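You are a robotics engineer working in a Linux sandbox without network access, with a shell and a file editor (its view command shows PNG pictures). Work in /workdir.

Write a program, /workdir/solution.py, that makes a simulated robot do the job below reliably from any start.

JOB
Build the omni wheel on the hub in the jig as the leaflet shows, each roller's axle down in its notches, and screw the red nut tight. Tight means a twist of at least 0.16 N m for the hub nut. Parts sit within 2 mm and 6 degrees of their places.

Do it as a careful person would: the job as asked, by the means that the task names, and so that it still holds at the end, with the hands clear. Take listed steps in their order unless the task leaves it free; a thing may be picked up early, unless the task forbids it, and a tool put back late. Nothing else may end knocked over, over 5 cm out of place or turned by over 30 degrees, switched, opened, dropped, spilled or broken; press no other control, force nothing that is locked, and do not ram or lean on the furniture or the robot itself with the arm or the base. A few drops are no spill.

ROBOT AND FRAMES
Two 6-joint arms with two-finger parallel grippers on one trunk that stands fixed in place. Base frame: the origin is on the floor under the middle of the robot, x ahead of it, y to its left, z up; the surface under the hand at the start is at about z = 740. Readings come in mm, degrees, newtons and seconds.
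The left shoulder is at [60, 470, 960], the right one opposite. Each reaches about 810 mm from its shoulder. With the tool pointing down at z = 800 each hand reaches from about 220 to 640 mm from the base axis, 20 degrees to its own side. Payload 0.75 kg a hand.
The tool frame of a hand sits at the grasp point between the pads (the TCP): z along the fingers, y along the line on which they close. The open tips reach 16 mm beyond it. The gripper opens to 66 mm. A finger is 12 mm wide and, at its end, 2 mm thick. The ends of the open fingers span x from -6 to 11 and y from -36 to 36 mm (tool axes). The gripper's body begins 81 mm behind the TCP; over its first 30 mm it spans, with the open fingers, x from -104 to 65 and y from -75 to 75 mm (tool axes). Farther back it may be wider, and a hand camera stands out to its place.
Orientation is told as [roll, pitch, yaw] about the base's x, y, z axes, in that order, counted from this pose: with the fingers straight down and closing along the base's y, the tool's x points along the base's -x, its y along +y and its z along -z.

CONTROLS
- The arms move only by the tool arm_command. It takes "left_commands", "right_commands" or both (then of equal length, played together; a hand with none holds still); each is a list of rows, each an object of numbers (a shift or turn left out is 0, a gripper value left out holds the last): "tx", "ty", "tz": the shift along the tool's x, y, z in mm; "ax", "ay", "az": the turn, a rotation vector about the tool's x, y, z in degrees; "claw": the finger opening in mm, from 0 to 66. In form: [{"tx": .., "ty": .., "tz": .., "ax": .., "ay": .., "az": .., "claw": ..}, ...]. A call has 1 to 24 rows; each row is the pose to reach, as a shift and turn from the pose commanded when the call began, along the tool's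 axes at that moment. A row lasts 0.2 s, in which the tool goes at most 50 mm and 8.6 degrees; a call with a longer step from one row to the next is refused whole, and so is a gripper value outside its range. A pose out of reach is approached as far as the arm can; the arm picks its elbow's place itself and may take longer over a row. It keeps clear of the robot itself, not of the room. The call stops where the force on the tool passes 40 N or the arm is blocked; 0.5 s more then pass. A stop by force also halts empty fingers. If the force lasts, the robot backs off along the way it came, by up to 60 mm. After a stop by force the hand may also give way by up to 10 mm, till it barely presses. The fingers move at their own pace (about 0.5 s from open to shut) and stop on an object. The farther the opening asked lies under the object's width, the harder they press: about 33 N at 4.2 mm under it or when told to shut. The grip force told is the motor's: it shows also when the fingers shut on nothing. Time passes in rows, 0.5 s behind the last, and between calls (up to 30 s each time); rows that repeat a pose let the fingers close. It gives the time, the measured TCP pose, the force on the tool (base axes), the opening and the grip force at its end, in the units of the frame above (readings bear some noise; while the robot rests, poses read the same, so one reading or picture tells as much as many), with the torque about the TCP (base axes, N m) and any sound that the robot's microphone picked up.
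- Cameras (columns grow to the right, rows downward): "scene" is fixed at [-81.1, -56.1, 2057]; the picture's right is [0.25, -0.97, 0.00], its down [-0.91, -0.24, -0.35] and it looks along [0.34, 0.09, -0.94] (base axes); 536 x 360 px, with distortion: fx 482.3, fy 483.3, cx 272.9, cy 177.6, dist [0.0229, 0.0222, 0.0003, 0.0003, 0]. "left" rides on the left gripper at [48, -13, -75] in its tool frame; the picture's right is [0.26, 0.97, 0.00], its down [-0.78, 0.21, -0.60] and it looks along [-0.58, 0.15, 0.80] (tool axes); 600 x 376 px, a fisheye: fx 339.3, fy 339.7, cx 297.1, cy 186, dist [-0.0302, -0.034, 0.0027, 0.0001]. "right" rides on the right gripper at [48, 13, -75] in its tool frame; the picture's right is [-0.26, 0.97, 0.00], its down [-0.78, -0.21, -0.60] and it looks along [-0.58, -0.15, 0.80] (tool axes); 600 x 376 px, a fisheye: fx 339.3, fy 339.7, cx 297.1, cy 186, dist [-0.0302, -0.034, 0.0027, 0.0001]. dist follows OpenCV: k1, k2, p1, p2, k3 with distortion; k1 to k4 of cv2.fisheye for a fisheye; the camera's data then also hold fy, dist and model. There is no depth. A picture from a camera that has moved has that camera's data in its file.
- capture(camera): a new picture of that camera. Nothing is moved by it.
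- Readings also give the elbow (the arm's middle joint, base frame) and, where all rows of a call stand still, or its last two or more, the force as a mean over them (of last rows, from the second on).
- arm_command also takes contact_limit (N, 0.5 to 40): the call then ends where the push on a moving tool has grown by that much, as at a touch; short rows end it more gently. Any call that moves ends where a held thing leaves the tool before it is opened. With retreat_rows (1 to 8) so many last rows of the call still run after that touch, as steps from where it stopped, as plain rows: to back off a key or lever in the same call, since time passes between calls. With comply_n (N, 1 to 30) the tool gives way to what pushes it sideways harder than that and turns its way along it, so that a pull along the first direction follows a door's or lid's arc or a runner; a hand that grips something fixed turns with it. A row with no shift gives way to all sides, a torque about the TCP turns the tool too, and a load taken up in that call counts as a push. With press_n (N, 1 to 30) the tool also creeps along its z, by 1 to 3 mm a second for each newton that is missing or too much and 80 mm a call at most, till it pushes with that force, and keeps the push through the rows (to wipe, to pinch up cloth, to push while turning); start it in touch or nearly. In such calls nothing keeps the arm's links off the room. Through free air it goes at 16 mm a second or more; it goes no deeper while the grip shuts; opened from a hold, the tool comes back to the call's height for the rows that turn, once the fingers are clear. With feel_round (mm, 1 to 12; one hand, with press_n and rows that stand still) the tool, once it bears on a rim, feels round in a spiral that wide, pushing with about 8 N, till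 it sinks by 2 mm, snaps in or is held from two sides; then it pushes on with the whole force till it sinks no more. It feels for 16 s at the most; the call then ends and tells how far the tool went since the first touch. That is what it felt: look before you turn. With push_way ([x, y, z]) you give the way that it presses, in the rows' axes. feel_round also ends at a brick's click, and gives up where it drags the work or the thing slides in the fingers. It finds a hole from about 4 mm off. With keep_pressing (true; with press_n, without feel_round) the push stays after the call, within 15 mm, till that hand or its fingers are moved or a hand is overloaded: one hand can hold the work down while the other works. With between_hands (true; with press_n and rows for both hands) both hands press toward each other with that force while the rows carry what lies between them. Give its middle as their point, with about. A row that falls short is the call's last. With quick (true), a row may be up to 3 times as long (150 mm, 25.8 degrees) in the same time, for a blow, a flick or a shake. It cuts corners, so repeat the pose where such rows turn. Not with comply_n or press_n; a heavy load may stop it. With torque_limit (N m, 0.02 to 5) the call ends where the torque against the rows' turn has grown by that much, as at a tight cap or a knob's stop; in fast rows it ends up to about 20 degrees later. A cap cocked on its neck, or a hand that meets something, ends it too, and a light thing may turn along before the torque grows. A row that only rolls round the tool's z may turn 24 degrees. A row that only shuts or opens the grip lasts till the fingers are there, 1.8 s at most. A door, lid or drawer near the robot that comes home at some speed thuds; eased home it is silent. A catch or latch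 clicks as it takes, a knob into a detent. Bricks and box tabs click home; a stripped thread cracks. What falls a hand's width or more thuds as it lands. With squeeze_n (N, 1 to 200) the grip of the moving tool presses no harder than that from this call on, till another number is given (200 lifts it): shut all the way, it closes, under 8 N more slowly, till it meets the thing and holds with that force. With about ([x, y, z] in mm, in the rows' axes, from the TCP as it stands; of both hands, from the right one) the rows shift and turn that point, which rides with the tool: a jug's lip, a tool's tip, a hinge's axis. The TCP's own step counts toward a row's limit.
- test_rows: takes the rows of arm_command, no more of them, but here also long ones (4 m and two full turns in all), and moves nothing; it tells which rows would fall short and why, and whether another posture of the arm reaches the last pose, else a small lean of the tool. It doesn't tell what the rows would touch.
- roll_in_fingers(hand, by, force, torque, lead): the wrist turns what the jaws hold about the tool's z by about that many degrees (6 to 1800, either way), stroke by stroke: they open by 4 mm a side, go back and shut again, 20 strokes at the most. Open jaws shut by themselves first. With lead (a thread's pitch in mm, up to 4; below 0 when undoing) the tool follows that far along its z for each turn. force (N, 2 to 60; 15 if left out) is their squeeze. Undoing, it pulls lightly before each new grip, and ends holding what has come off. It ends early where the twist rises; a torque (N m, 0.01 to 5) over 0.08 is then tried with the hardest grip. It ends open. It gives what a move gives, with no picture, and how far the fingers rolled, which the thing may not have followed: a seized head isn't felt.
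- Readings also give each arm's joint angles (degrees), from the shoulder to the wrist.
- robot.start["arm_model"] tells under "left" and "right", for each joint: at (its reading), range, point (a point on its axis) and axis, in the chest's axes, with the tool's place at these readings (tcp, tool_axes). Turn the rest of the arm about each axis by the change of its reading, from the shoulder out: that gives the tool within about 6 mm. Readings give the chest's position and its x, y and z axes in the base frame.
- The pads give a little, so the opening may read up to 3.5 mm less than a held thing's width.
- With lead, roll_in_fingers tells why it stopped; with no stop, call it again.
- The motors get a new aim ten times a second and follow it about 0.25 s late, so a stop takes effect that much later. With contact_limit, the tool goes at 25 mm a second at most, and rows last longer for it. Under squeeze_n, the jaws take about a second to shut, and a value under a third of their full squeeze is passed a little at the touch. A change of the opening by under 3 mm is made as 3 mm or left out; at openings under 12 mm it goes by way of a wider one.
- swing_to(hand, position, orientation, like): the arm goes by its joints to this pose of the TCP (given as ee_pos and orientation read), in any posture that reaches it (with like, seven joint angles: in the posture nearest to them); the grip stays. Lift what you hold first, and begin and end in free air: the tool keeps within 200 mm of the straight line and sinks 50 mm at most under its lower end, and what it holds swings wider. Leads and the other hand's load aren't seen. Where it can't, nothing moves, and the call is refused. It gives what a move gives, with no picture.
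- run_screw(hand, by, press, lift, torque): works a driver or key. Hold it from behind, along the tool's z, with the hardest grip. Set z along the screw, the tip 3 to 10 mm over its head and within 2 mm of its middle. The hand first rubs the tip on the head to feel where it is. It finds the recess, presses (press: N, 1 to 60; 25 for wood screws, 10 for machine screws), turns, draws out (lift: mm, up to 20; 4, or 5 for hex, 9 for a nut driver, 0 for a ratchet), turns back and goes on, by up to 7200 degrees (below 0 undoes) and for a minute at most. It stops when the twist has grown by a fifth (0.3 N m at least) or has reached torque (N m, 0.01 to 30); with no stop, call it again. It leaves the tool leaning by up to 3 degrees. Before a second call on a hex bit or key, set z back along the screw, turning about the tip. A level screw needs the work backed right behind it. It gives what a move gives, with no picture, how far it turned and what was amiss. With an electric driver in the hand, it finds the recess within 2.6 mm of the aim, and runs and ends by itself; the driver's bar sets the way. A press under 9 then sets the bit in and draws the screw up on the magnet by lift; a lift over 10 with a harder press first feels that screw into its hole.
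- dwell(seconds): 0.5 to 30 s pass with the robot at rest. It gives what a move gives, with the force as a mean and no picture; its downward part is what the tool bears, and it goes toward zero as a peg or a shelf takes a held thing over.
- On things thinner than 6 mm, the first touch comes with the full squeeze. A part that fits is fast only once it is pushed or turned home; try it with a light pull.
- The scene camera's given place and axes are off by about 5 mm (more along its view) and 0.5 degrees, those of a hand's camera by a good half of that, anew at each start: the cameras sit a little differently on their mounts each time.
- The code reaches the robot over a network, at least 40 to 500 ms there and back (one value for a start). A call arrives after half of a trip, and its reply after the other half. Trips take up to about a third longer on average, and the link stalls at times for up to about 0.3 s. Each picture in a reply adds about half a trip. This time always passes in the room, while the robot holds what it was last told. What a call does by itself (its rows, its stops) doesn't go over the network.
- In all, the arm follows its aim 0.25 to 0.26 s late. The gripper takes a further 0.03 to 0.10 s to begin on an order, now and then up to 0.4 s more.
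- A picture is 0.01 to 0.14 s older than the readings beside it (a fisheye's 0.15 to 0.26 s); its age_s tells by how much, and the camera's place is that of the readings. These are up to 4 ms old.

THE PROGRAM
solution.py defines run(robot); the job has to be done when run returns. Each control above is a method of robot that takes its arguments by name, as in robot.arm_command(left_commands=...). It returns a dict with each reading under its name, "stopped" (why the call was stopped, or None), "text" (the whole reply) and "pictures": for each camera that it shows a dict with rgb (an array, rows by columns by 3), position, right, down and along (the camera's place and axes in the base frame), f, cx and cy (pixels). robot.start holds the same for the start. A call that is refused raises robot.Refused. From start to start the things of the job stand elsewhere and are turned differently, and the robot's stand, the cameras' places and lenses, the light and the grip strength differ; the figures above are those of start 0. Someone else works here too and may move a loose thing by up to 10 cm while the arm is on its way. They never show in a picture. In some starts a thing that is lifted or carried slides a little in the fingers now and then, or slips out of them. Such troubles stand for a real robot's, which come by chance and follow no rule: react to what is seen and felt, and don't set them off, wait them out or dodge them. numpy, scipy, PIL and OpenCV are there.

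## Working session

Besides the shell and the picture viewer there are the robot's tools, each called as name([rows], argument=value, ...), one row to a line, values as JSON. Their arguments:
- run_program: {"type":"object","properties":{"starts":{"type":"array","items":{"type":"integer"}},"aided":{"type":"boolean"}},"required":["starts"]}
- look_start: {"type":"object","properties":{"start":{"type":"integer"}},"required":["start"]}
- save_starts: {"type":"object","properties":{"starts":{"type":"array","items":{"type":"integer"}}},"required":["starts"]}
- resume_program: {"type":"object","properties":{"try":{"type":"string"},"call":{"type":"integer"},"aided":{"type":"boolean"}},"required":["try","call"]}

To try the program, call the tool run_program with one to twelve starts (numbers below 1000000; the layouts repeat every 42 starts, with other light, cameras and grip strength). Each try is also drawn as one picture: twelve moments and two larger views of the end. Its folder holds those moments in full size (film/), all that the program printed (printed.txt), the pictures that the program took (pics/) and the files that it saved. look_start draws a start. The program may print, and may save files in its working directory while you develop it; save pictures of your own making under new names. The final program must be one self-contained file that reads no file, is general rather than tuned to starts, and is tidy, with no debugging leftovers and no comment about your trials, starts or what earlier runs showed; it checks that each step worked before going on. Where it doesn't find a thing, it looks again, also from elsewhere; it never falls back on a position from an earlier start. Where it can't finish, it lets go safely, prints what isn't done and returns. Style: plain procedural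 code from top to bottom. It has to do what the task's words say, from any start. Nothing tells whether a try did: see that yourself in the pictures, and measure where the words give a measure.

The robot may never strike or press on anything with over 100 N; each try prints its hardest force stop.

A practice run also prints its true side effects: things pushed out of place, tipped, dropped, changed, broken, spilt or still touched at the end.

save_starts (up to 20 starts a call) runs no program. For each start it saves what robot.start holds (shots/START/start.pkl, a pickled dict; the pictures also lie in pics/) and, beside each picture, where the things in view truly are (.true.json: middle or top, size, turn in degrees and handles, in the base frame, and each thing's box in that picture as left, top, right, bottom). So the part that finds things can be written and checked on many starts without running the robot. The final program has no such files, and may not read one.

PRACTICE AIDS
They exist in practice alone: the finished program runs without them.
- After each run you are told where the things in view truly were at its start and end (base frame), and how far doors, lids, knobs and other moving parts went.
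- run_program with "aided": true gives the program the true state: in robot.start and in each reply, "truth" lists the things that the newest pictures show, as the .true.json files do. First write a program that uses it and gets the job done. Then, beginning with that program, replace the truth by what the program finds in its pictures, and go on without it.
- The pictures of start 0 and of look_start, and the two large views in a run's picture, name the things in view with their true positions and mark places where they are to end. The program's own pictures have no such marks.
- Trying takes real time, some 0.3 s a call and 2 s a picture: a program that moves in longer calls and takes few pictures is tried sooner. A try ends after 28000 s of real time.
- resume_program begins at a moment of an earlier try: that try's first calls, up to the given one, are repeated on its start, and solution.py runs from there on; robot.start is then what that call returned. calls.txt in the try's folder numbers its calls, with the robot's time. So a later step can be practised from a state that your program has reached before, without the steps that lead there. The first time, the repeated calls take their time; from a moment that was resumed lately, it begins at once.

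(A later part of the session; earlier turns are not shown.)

run_program(starts=[8,10,11,12,14,15,18,19], aided=true)

```text
start 8: the program ran to its end; ended at 720 s after 432 calls; force stops 0; side effects: none; picture: runs/031_start8/film.png
truly, at the start (base frame, mm): notched plate middle [287.0, -245.0, 747.0], turned 32.0 degrees; star plate middle [489.0, -96.0, 748.0], turned -155.0 degrees; rubber roller middle [366.0, 195.0, 761.0], turned 24.0 degrees; rubber roller middle [530.0, 160.0, 752.0], turned 175.0 degrees; rubber roller middle [461.0, 244.0, 761.0], turned -73.0 degrees; rubber roller middle [362.0, 364.0, 752.0], turned 84.0 degrees; rubber roller middle [297.0, 102.0, 752.0], turned 143.0 degrees; rubber roller middle [209.0, 95.0, 752.0], turned 153.0 degrees; rubber roller middle [543.0, 218.0, 752.0], turned 6.0 degrees; rubber roller middle [448.0, 361.0, 752.0], turned 54.0 degrees; hub nut middle [467.0, 109.0, 747.0], turned -173.0 degrees; wheel hub middle [390.0, 80.0, 782.0], turned -90.0 degrees; parts board middle [364.0, 239.0, 746.0], turned -88.0 degrees; red plug middle [436.0, -341.0, 746.0], turned -90.0 degrees; red lead middle [343.0, -365.0, 743.0]; leaflet middle [689.0, 152.0, 873.0], turned -88.0 degrees
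truly, at the end (base frame, mm): notched plate middle [390.0, 80.0, 779.0], turned -177.0 degrees; star plate middle [489.0, -96.0, 748.0], turned -155.0 degrees; rubber roller middle [340.0, 77.0, 784.0], turned 3.0 degrees; rubber roller middle [352.0, 113.0, 784.0], turned 138.0 degrees; rubber roller middle [392.0, 30.0, 784.0], turned 93.0 degrees; rubber roller middle [427.0, 47.0, 784.0], turned 138.0 degrees; rubber roller middle [356.0, 43.0, 784.0], turned -131.0 degrees; rubber roller middle [209.0, 95.0, 752.0], turned 153.0 degrees; rubber roller middle [388.0, 130.0, 784.0], turned 93.0 degrees; rubber roller middle [440.0, 83.0, 784.0], turned 3.0 degrees; hub nut middle [467.0, 109.0, 747.0], turned -173.0 degrees; red lead middle [343.0, -365.0, 743.0]; wheel hub middle [390.0, 80.0, 782.0], turned -89.0 degrees; red plug middle [436.0, -341.0, 746.0], turned -90.0 degrees; red plug middle [436.0, -389.0, 746.0], turned -90.0 degrees; black lead middle [338.0, -470.0, 743.0]
ck 1 call 18 t 47
ck 2 call 66 t 109
ck 3 call 103 t 156
ck 4 call 137 t 191
ck 5 call 197 t 253
ck 6 call 231 t 289
ck 7 call 270 t 336
ck 8 call 306 t 370
ck 9 call 340 t 404
Traceback (most recent call last):
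  File "solution.py", line 1763, in dev_run
    try: body(Rob(robot))
         ~~~~^^^^^^^^^^^^
  File "solution.py", line 1783, in body
    steps[k]();checkpoint(k+1)
    ~~~~~~~~^^
  File "solution.py", line 1629, in mount_roller
    bring(ROLLER, empty, seat_roller)
    ~~~~~^^^^^^^^^^^^^^^^^^^^^^^^^^^^
  File "solution.py", line 1472, in bring
    thing = locate(model)
  File "solution.py", line 1725, in g
    try: r=f(*a,**k)
           ~^^^^^^^^
  File "solution.py", line 1225, in locate
    raise Trouble("no loose %s was found" % model.name)
<run_path>.Trouble: no loose roller was found

start 10: the program ran to its end; ended at 1150 s after 681 calls; force stops 0; side effects: none; picture: runs/031_start10/film.png
truly, at the start (base frame, mm): notched plate middle [503.0, -152.0, 747.0], turned 147.0 degrees; star plate middle [357.0, 114.0, 748.0], turned 3.0 degrees; rubber roller middle [533.0, 419.0, 752.0], turned 165.0 degrees; rubber roller middle [615.0, 417.0, 752.0], turned 93.0 degrees; rubber roller middle [481.0, 14.0, 752.0], turned 4.0 degrees; rubber roller middle [458.0, 422.0, 752.0], turned -93.0 degrees; rubber roller middle [468.0, 370.0, 761.0], turned -19.0 degrees; rubber roller middle [361.0, 354.0, 752.0], turned -156.0 degrees; rubber roller middle [442.0, 214.0, 752.0], turned -6.0 degrees; rubber roller middle [570.0, 115.0, 752.0], turned 61.0 degrees; hub nut middle [578.0, 172.0, 747.0], turned -141.0 degrees; parts board middle [512.0, 313.0, 746.0], turned -92.0 degrees; wheel hub middle [490.0, 130.0, 782.0], turned -90.0 degrees; red lead middle [443.0, -315.0, 743.0]
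truly, at the end (base frame, mm): notched plate middle [490.0, 130.0, 779.0], turned 177.0 degrees; star plate middle [490.0, 130.0, 795.0], turned -3.0 degrees; rubber roller middle [440.0, 132.0, 784.0], turned -3.0 degrees; rubber roller middle [487.0, 81.0, 784.0], turned 87.0 degrees; rubber roller middle [526.0, 164.0, 784.0], turned 42.0 degrees; rubber roller middle [523.0, 93.0, 784.0], turned 132.0 degrees; rubber roller middle [457.0, 167.0, 784.0], turned -48.0 degrees; rubber roller middle [491.0, 180.0, 784.0], turned -93.0 degrees; rubber roller middle [540.0, 129.0, 784.0], turned -2.0 degrees; rubber roller middle [453.0, 96.0, 784.0], turned 42.0 degrees; hub nut middle [490.0, 130.0, 812.0], turned -91.0 degrees; black lead middle [438.0, -420.0, 743.0]
ck 1 call 18 t 51
ck 2 call 143 t 258
ck 3 call 178 t 306
ck 4 call 215 t 360
ck 5 call 256 t 432
ck 6 call 317 t 510
ck 7 call 352 t 558
ck 8 call 391 t 609
ck 9 call 424 t 652
ck 10 call 465 t 709
ck 11 call 512 t 776
ck 12 call 679 t 1141
ck 13 call 681 t 1150

start 11: the program ran to its end; ended at 1057 s after 832 calls; force stops 0; side effects: none; picture: runs/031_start11/film.png
truly, at the start (base frame, mm): notched plate middle [401.0, -140.0, 747.0], turned 124.0 degrees; star plate middle [568.0, -123.0, 748.0], turned -84.0 degrees; rubber roller middle [322.0, 307.0, 752.0], turned 141.0 degrees; rubber roller middle [608.0, 88.0, 752.0], turned -82.0 degrees; rubber roller middle [362.0, -6.0, 752.0], turned -173.0 degrees; rubber roller middle [389.0, 318.0, 752.0], turned 58.0 degrees; rubber roller middle [482.0, 103.0, 752.0], turned 46.0 degrees; rubber roller middle [615.0, -11.0, 752.0], turned 119.0 degrees; rubber roller middle [500.0, 217.0, 761.0], turned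 36.0 degrees; rubber roller middle [604.0, 148.0, 761.0], turned -95.0 degrees; hub nut middle [376.0, 47.0, 747.0], turned -83.0 degrees; wheel hub middle [490.0, 30.0, 782.0], turned -90.0 degrees; parts board middle [480.0, 205.0, 746.0], turned -90.0 degrees; red lead middle [443.0, -415.0, 743.0]; red plug middle [537.0, -391.0, 746.0], turned -90.0 degrees
truly, at the end (base frame, mm): notched plate middle [490.0, 30.0, 779.0], turned 88.0 degrees; star plate middle [490.0, 30.0, 795.0], turned -91.0 degrees; rubber roller middle [455.0, 66.0, 784.0], turned -47.0 degrees; rubber roller middle [539.0, 29.0, 784.0], turned 178.0 degrees; rubber roller middle [524.0, -5.0, 784.0], turned 133.0 degrees; rubber roller middle [440.0, 32.0, 784.0], turned -2.0 degrees; rubber roller middle [526.0, 65.0, 784.0], turned 43.0 degrees; rubber roller middle [488.0, -19.0, 784.0], turned 88.0 degrees; rubber roller middle [491.0, 80.0, 784.0], turned 88.0 degrees; rubber roller middle [454.0, -3.0, 784.0], turned -137.0 degrees; hub nut middle [490.0, 30.0, 812.0], turned -73.0 degrees; black lead middle [439.0, -520.0, 743.0]; red lead middle [443.0, -415.0, 743.0]; black plug middle [537.0, -544.0, 746.0], turned -90.0 degrees
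ck 1 call 18 t 44
ck 2 call 67 t 113
ck 3 call 125 t 184
ck 4 call 179 t 243
ck 5 call 248 t 312
ck 6 call 289 t 359
ck 7 call 325 t 402
ck 8 call 380 t 447
ck 9 call 427 t 485
ck 10 call 511 t 563
ck 11 call 557 t 610
ck 12 call 830 t 1049
ck 13 call 832 t 1057

start 12: the program ran to its end; ended at 963 s after 691 calls; force stops 0; side effects: none; picture: runs/031_start12/film.png
truly, at the start (base frame, mm): notched plate middle [364.0, -190.0, 747.0], turned 15.0 degrees; star plate middle [557.0, -166.0, 748.0], turned -6.0 degrees; rubber roller middle [525.0, 177.0, 753.0], turned -5.0 degrees; rubber roller middle [598.0, 136.0, 752.0], turned -93.0 degrees; rubber roller middle [312.0, 275.0, 752.0], turned -63.0 degrees; rubber roller middle [427.0, 360.0, 752.0], turned -93.0 degrees; rubber roller middle [649.0, 195.0, 752.0], turned 172.0 degrees; rubber roller middle [365.0, 61.0, 752.0], turned -153.0 degrees; rubber roller middle [534.0, 352.0, 752.0], turned -174.0 degrees; rubber roller middle [400.0, -25.0, 752.0], turned -134.0 degrees; hub nut middle [468.0, -48.0, 747.0], turned 128.0 degrees; wheel hub middle [490.0, 80.0, 782.0], turned -90.0 degrees; parts board middle [480.0, 255.0, 746.0], turned -90.0 degrees; red lead middle [443.0, -365.0, 743.0]; red plug middle [536.0, -341.0, 746.0], turned -90.0 degrees
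truly, at the end (base frame, mm): notched plate middle [490.0, 80.0, 779.0], turned -91.0 degrees; star plate middle [490.0, 80.0, 795.0], turned 89.0 degrees; rubber roller middle [489.0, 30.0, 784.0], turned -91.0 degrees; rubber roller middle [540.0, 80.0, 784.0], turned 179.0 degrees; rubber roller middle [491.0, 130.0, 784.0], turned -91.0 degrees; rubber roller middle [441.0, 80.0, 784.0], turned 179.0 degrees; rubber roller middle [456.0, 116.0, 784.0], turned 134.0 degrees; rubber roller middle [454.0, 46.0, 784.0], turned -136.0 degrees; rubber roller middle [525.0, 45.0, 784.0], turned 134.0 degrees; rubber roller middle [526.0, 115.0, 784.0], turned -136.0 degrees; hub nut middle [490.0, 80.0, 812.0], turned -167.0 degrees; black lead middle [438.0, -470.0, 743.0]; red lead middle [443.0, -365.0, 743.0]
ck 1 call 18 t 46
ck 2 call 59 t 104
ck 3 call 96 t 155
ck 4 call 132 t 197
ck 5 call 170 t 242
ck 6 call 208 t 281
ck 7 call 243 t 317
ck 8 call 300 t 380
ck 9 call 356 t 434
ck 10 call 390 t 466
ck 11 call 434 t 532
ck 12 call 689 t 954
ck 13 call 691 t 963

start 14: the program ran to its end; ended at 1166 s after 800 calls; force stops 0; side effects: none; picture: runs/031_start14/film.png
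truly, at the start (base frame, mm): notched plate middle [366.0, -240.0, 747.0], turned -166.0 degrees; star plate middle [531.0, -473.0, 748.0], turned -15.0 degrees; rubber roller middle [375.0, -150.0, 752.0], turned 131.0 degrees; rubber roller middle [408.0, -419.0, 752.0], turned 146.0 degrees; rubber roller middle [580.0, -238.0, 752.0], turned -159.0 degrees; rubber roller middle [486.0, -366.0, 752.0], turned 73.0 degrees; rubber roller middle [558.0, 57.0, 752.0], turned -131.0 degrees; rubber roller middle [538.0, -141.0, 752.0], turned 144.0 degrees; rubber roller middle [294.0, 53.0, 752.0], turned -1.0 degrees; rubber roller middle [315.0, -52.0, 752.0], turned -168.0 degrees; hub nut middle [450.0, 57.0, 747.0], turned -177.0 degrees; wheel hub middle [490.0, -220.0, 782.0], turned -90.0 degrees; parts board middle [480.0, -45.0, 746.0], turned -90.0 degrees; leaflet middle [736.0, -136.0, 873.0], turned -87.0 degrees; red plug middle [536.0, -641.0, 746.0], turned -90.0 degrees; red lead middle [443.0, -665.0, 743.0]
truly, at the end (base frame, mm): notched plate middle [490.0, -220.0, 779.0], turned 178.0 degrees; star plate middle [490.0, -220.0, 795.0], turned -2.0 degrees; rubber roller middle [440.0, -218.0, 784.0], turned 178.0 degrees; rubber roller middle [524.0, -256.0, 784.0], turned 133.0 degrees; rubber roller middle [489.0, -270.0, 784.0], turned -92.0 degrees; rubber roller middle [453.0, -253.0, 784.0], turned 43.0 degrees; rubber roller middle [540.0, -222.0, 784.0], turned 178.0 degrees; rubber roller middle [526.0, -186.0, 784.0], turned 43.0 degrees; rubber roller middle [492.0, -170.0, 784.0], turned -92.0 degrees; rubber roller middle [457.0, -183.0, 784.0], turned 133.0 degrees; hub nut middle [490.0, -220.0, 812.0], turned 37.0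 degrees; red lead middle [443.0, -665.0, 743.0]; black lead middle [438.0, -770.0, 743.0]; red plug middle [536.0, -641.0, 746.0], turned -90.0 degrees
ck 1 call 18 t 49
ck 2 call 61 t 109
ck 3 call 100 t 155
ck 4 call 138 t 199
ck 5 call 254 t 350
ck 6 call 295 t 397
ck 7 call 338 t 447
ck 8 call 382 t 498
ck 9 call 419 t 542
ck 10 call 452 t 582
ck 11 call 497 t 642
ck 12 call 797 t 1153
ck 13 call 800 t 1166

start 15: the program ran to its end; ended at 992 s after 692 calls; force stops 0; side effects: none; picture: runs/031_start15/film.png
truly, at the start (base frame, mm): notched plate middle [398.0, -192.0, 747.0], turned -70.0 degrees; star plate middle [552.0, -75.0, 748.0], turned 90.0 degrees; rubber roller middle [311.0, 41.0, 752.0], turned -51.0 degrees; rubber roller middle [562.0, 151.0, 752.0], turned 72.0 degrees; rubber roller middle [495.0, 244.0, 761.0], turned 148.0 degrees; rubber roller middle [506.0, 362.0, 752.0], turned -177.0 degrees; rubber roller middle [408.0, 102.0, 752.0], turned 36.0 degrees; rubber roller middle [425.0, 376.0, 752.0], turned -175.0 degrees; rubber roller middle [632.0, 214.0, 752.0], turned 153.0 degrees; rubber roller middle [388.0, 30.0, 752.0], turned 70.0 degrees; hub nut middle [345.0, 105.0, 747.0], turned -11.0 degrees; parts board middle [480.0, 255.0, 746.0], turned -90.0 degrees; wheel hub middle [490.0, 80.0, 782.0], turned -90.0 degrees; leaflet middle [791.0, 148.0, 873.0], turned -98.0 degrees
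truly, at the end (base frame, mm): notched plate middle [490.0, 80.0, 779.0], turned -1.0 degrees; star plate middle [490.0, 80.0, 795.0], turned 179.0 degrees; rubber roller middle [524.0, 44.0, 784.0], turned 134.0 degrees; rubber roller middle [526.0, 115.0, 784.0], turned 43.0 degrees; rubber roller middle [539.0, 79.0, 784.0], turned -1.0 degrees; rubber roller middle [439.0, 82.0, 784.0], turned 179.0 degrees; rubber roller middle [488.0, 31.0, 784.0], turned 89.0 degrees; rubber roller middle [453.0, 47.0, 784.0], turned -136.0 degrees; rubber roller middle [456.0, 117.0, 784.0], turned -47.0 degrees; rubber roller middle [490.0, 130.0, 784.0], turned 89.0 degrees; hub nut middle [490.0, 80.0, 812.0], turned 21.0 degrees; black lead middle [438.0, -470.0, 743.0]; red lead middle [443.0, -365.0, 743.0]
ck 1 call 18 t 46
ck 2 call 88 t 149
ck 3 call 122 t 187
ck 4 call 161 t 232
ck 5 call 211 t 285
ck 6 call 248 t 324
ck 7 call 299 t 377
ck 8 call 336 t 415
ck 9 call 372 t 458
ck 10 call 409 t 503
ck 11 call 483 t 616
ck 12 call 690 t 984
ck 13 call 692 t 992

start 18: the program ran to its end; ended at 779 s after 470 calls; force stops 0; side effects: none; picture: runs/031_start18/film.png
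truly, at the start (base frame, mm): notched plate middle [262.0, -247.0, 747.0], turned 108.0 degrees; star plate middle [437.0, -224.0, 748.0], turned 27.0 degrees; rubber roller middle [427.0, 96.0, 752.0], turned -115.0 degrees; rubber roller middle [469.0, -44.0, 752.0], turned -150.0 degrees; rubber roller middle [406.0, -57.0, 752.0], turned -143.0 degrees; rubber roller middle [271.0, 296.0, 752.0], turned -119.0 degrees; rubber roller middle [297.0, 53.0, 752.0], turned -72.0 degrees; rubber roller middle [303.0, 106.0, 752.0], turned -109.0 degrees; rubber roller middle [330.0, 171.0, 761.0], turned -21.0 degrees; rubber roller middle [521.0, 177.0, 755.0], turned -115.0 degrees; hub nut middle [344.0, -108.0, 747.0], turned 145.0 degrees; wheel hub middle [390.0, 30.0, 782.0], turned -90.0 degrees; parts board middle [380.0, 205.0, 746.0], turned -90.0 degrees; leaflet middle [685.0, 56.0, 873.0], turned -99.0 degrees; red plug middle [436.0, -391.0, 746.0], turned -90.0 degrees; red lead middle [343.0, -415.0, 743.0]
truly, at the end (base frame, mm): notched plate middle [390.0, 30.0, 779.0], turned 1.0 degrees; star plate middle [437.0, -224.0, 748.0], turned 27.0 degrees; rubber roller middle [354.0, 66.0, 784.0], turned 136.0 degrees; rubber roller middle [391.0, -19.0, 784.0], turned 90.0 degrees; rubber roller middle [340.0, 29.0, 784.0], turned -179.0 degrees; rubber roller middle [390.0, 80.0, 784.0], turned -89.0 degrees; rubber roller middle [356.0, -6.0, 784.0], turned 46.0 degrees; rubber roller middle [440.0, 32.0, 784.0], turned -179.0 degrees; rubber roller middle [425.0, 66.0, 784.0], turned 46.0 degrees; rubber roller middle [521.0, 177.0, 755.0], turned -115.0 degrees; hub nut middle [344.0, -108.0, 747.0], turned 145.0 degrees; parts board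 middle [380.0, 205.0, 746.0], turned -90.0 degrees; black lead middle [338.0, -520.0, 743.0]; wheel hub middle [390.0, 30.0, 782.0], turned -90.0 degrees; red lead middle [343.0, -415.0, 743.0]; black plug middle [437.0, -544.0, 746.0], turned -90.0 degrees
ck 1 call 18 t 47
ck 2 call 62 t 103
ck 3 call 127 t 192
ck 4 call 173 t 244
ck 5 call 206 t 276
ck 6 call 248 t 313
ck 7 call 289 t 360
ck 8 call 333 t 412
ck 9 call 366 t 441
Traceback (most recent call last):
  File "solution.py", line 1763, in dev_run
    try: body(Rob(robot))
         ~~~~^^^^^^^^^^^^
  File "solution.py", line 1783, in body
    steps[k]();checkpoint(k+1)
    ~~~~~~~~^^
  File "solution.py", line 1629, in mount_roller
    bring(ROLLER, empty, seat_roller)
    ~~~~~^^^^^^^^^^^^^^^^^^^^^^^^^^^^
  File "solution.py", line 1472, in bring
    thing = locate(model)
  File "solution.py", line 1725, in g
    try: r=f(*a,**k)
           ~^^^^^^^^
  File "solution.py", line 1225, in locate
    raise Trouble("no loose %s was found" % model.name)
<run_path>.Trouble: no loose roller was found

start 19: the program ran to its end; ended at 864 s after 632 calls; force stops 0; side effects: none; picture: runs/031_start19/film.png
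truly, at the start (base frame, mm): notched plate middle [318.0, -191.0, 747.0], turned -96.0 degrees; star plate middle [474.0, -242.0, 748.0], turned -87.0 degrees; rubber roller middle [390.0, 249.0, 752.0], turned -90.0 degrees; rubber roller middle [510.0, -62.0, 752.0], turned -36.0 degrees; rubber roller middle [300.0, 214.0, 761.0], turned -18.0 degrees; rubber roller middle [342.0, 120.0, 761.0], turned -141.0 degrees; rubber roller middle [317.0, -11.0, 752.0], turned 89.0 degrees; rubber roller middle [514.0, 123.0, 752.0], turned -158.0 degrees; rubber roller middle [449.0, 83.0, 761.0], turned 82.0 degrees; rubber roller middle [515.0, 258.0, 752.0], turned -159.0 degrees; hub nut middle [373.0, -335.0, 747.0], turned -82.0 degrees; parts board middle [337.0, 151.0, 746.0], turned -93.0 degrees; wheel hub middle [390.0, -20.0, 782.0], turned -90.0 degrees
truly, at the end (base frame, mm): notched plate middle [390.0, -20.0, 779.0], turned -88.0 degrees; star plate middle [390.0, -20.0, 795.0], turned -88.0 degrees; rubber roller middle [353.0, 14.0, 784.0], turned 137.0 degrees; rubber roller middle [440.0, -19.0, 784.0], turned 2.0 degrees; rubber roller middle [426.0, -54.0, 784.0], turned -44.0 degrees; rubber roller middle [355.0, -56.0, 784.0], turned 47.0 degrees; rubber roller middle [387.0, 30.0, 784.0], turned -88.0 degrees; rubber roller middle [391.0, -70.0, 784.0], turned -88.0 degrees; rubber roller middle [340.0, -22.0, 784.0], turned 2.0 degrees; rubber roller middle [424.0, 16.0, 784.0], turned -133.0 degrees; hub nut middle [390.0, -20.0, 812.0], turned 74.0 degrees; black lead middle [339.0, -570.0, 743.0]; red lead middle [343.0, -465.0, 743.0]; black plug middle [437.0, -594.0, 746.0], turned -90.0 degrees; black plug middle [437.0, -546.0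, 746.0], turned -90.0 degrees; red plug middle [437.0, -489.0, 746.0], turned -90.0 degrees
ck 1 call 18 t 47
ck 2 call 65 t 103
ck 3 call 105 t 163
ck 4 call 145 t 204
ck 5 call 187 t 252
ck 6 call 230 t 305
ck 7 call 271 t 345
ck 8 call 306 t 377
ck 9 call 340 t 412
ck 10 call 414 t 499
ck 11 call 476 t 564
ck 12 call 630 t 855
ck 13 call 632 t 864
```

```bash
cd /workdir && python3 rep.py '031*' && ls runs | tail -20 && wc -l src/*.py
```

```text
031_start10 |1 18:fetch_from 35:put_down 62:put_down 87:put_down |2 |3 |4 219:take-F 221:examine-F |5 |6 |7 |8 |9 428:take-F |10 |11 |12 |13 strokes 10
031_start11 |1 18:fetch_from |2 84:!!the held thing left the tool [] 85:take-F |3 |4 223:short4.5 |5 |6 |7 375:short5.0 |8 |9 485:short13.1 |10 |11 |12 |13 strokes 20
031_start12 |1 18:fetch_from |2 |3 |4 |5 |6 |7 276:short7.4 |8 334:short11.5 |9 |10 |11 |12 |13 strokes 16
031_start14 |1 18:fetch_from |2 |3 |4 156:put_down 216:short6.5 |5 |6 |7 |8 |9 |10 |11 593:sightnut-F 595:sightnut-F 595:screw_nut-F 597:seek_on_wh |12 |13 strokes 10
031_start15 |1 18:fetch_from 34:put_down |2 |3 |4 |5 |6 |7 |8 |9 |10 433:put_down |11 |12 |13 strokes 14
031_start18 |1 18:fetch_from |2 79:put_down |3 |4 |5 |6 |7 291:examine-F |8 |9 372:examine-F 379:examine-F 386:examine-F 393:examine-F 400:examine-F 407:examine-F 414:examine-F 421:examine-F 428:examine-F 435:examine-F 442:examine-F 446:sweep_tabl 451:examine-F 454:sweep_tabl 462:examine-F 465:sweep_tabl 470:examine-F strokes 0
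031_start19 |1 18:fetch_from |2 |3 |4 |5 |6 |7 |8 |9 356:put_down |10 458:plate_is_down-F 458:press_plat |11 |12 |13 strokes 9
031_start8 |1 18:fetch_from |2 |3 |4 |5 |6 233:examine-F |7 301:short4.4 |8 |9 343:examine-F 349:examine-F 356:examine-F 364:examine-F 371:examine-F 377:examine-F 383:examine-F 390:examine-F 398:examine-F 405:examine-F 411:examine-F 418:examine-F 425:examine-F 432:examine-F strokes 0
026_start0
027_start9
028_start13
028_start17
028_start9
029_start13
029_start26
029_start29
029_start5
029_start7
029_start8
030_start8
031_start10
031_start11
031_start12
031_start14
031_start15
031_start18
031_start19
031_start8
  148 src/a_geom.py
  179 src/b_parts.py
  176 src/c_vision.py
  117 src/d_survey.py
  213 src/e_motion.py
  142 src/f_plan.py
  252 src/g_look.py
  257 src/h_handle.py
   85 src/i_nut.py
  117 src/j_job.py
   77 src/z_dev.py
 1763 total
```

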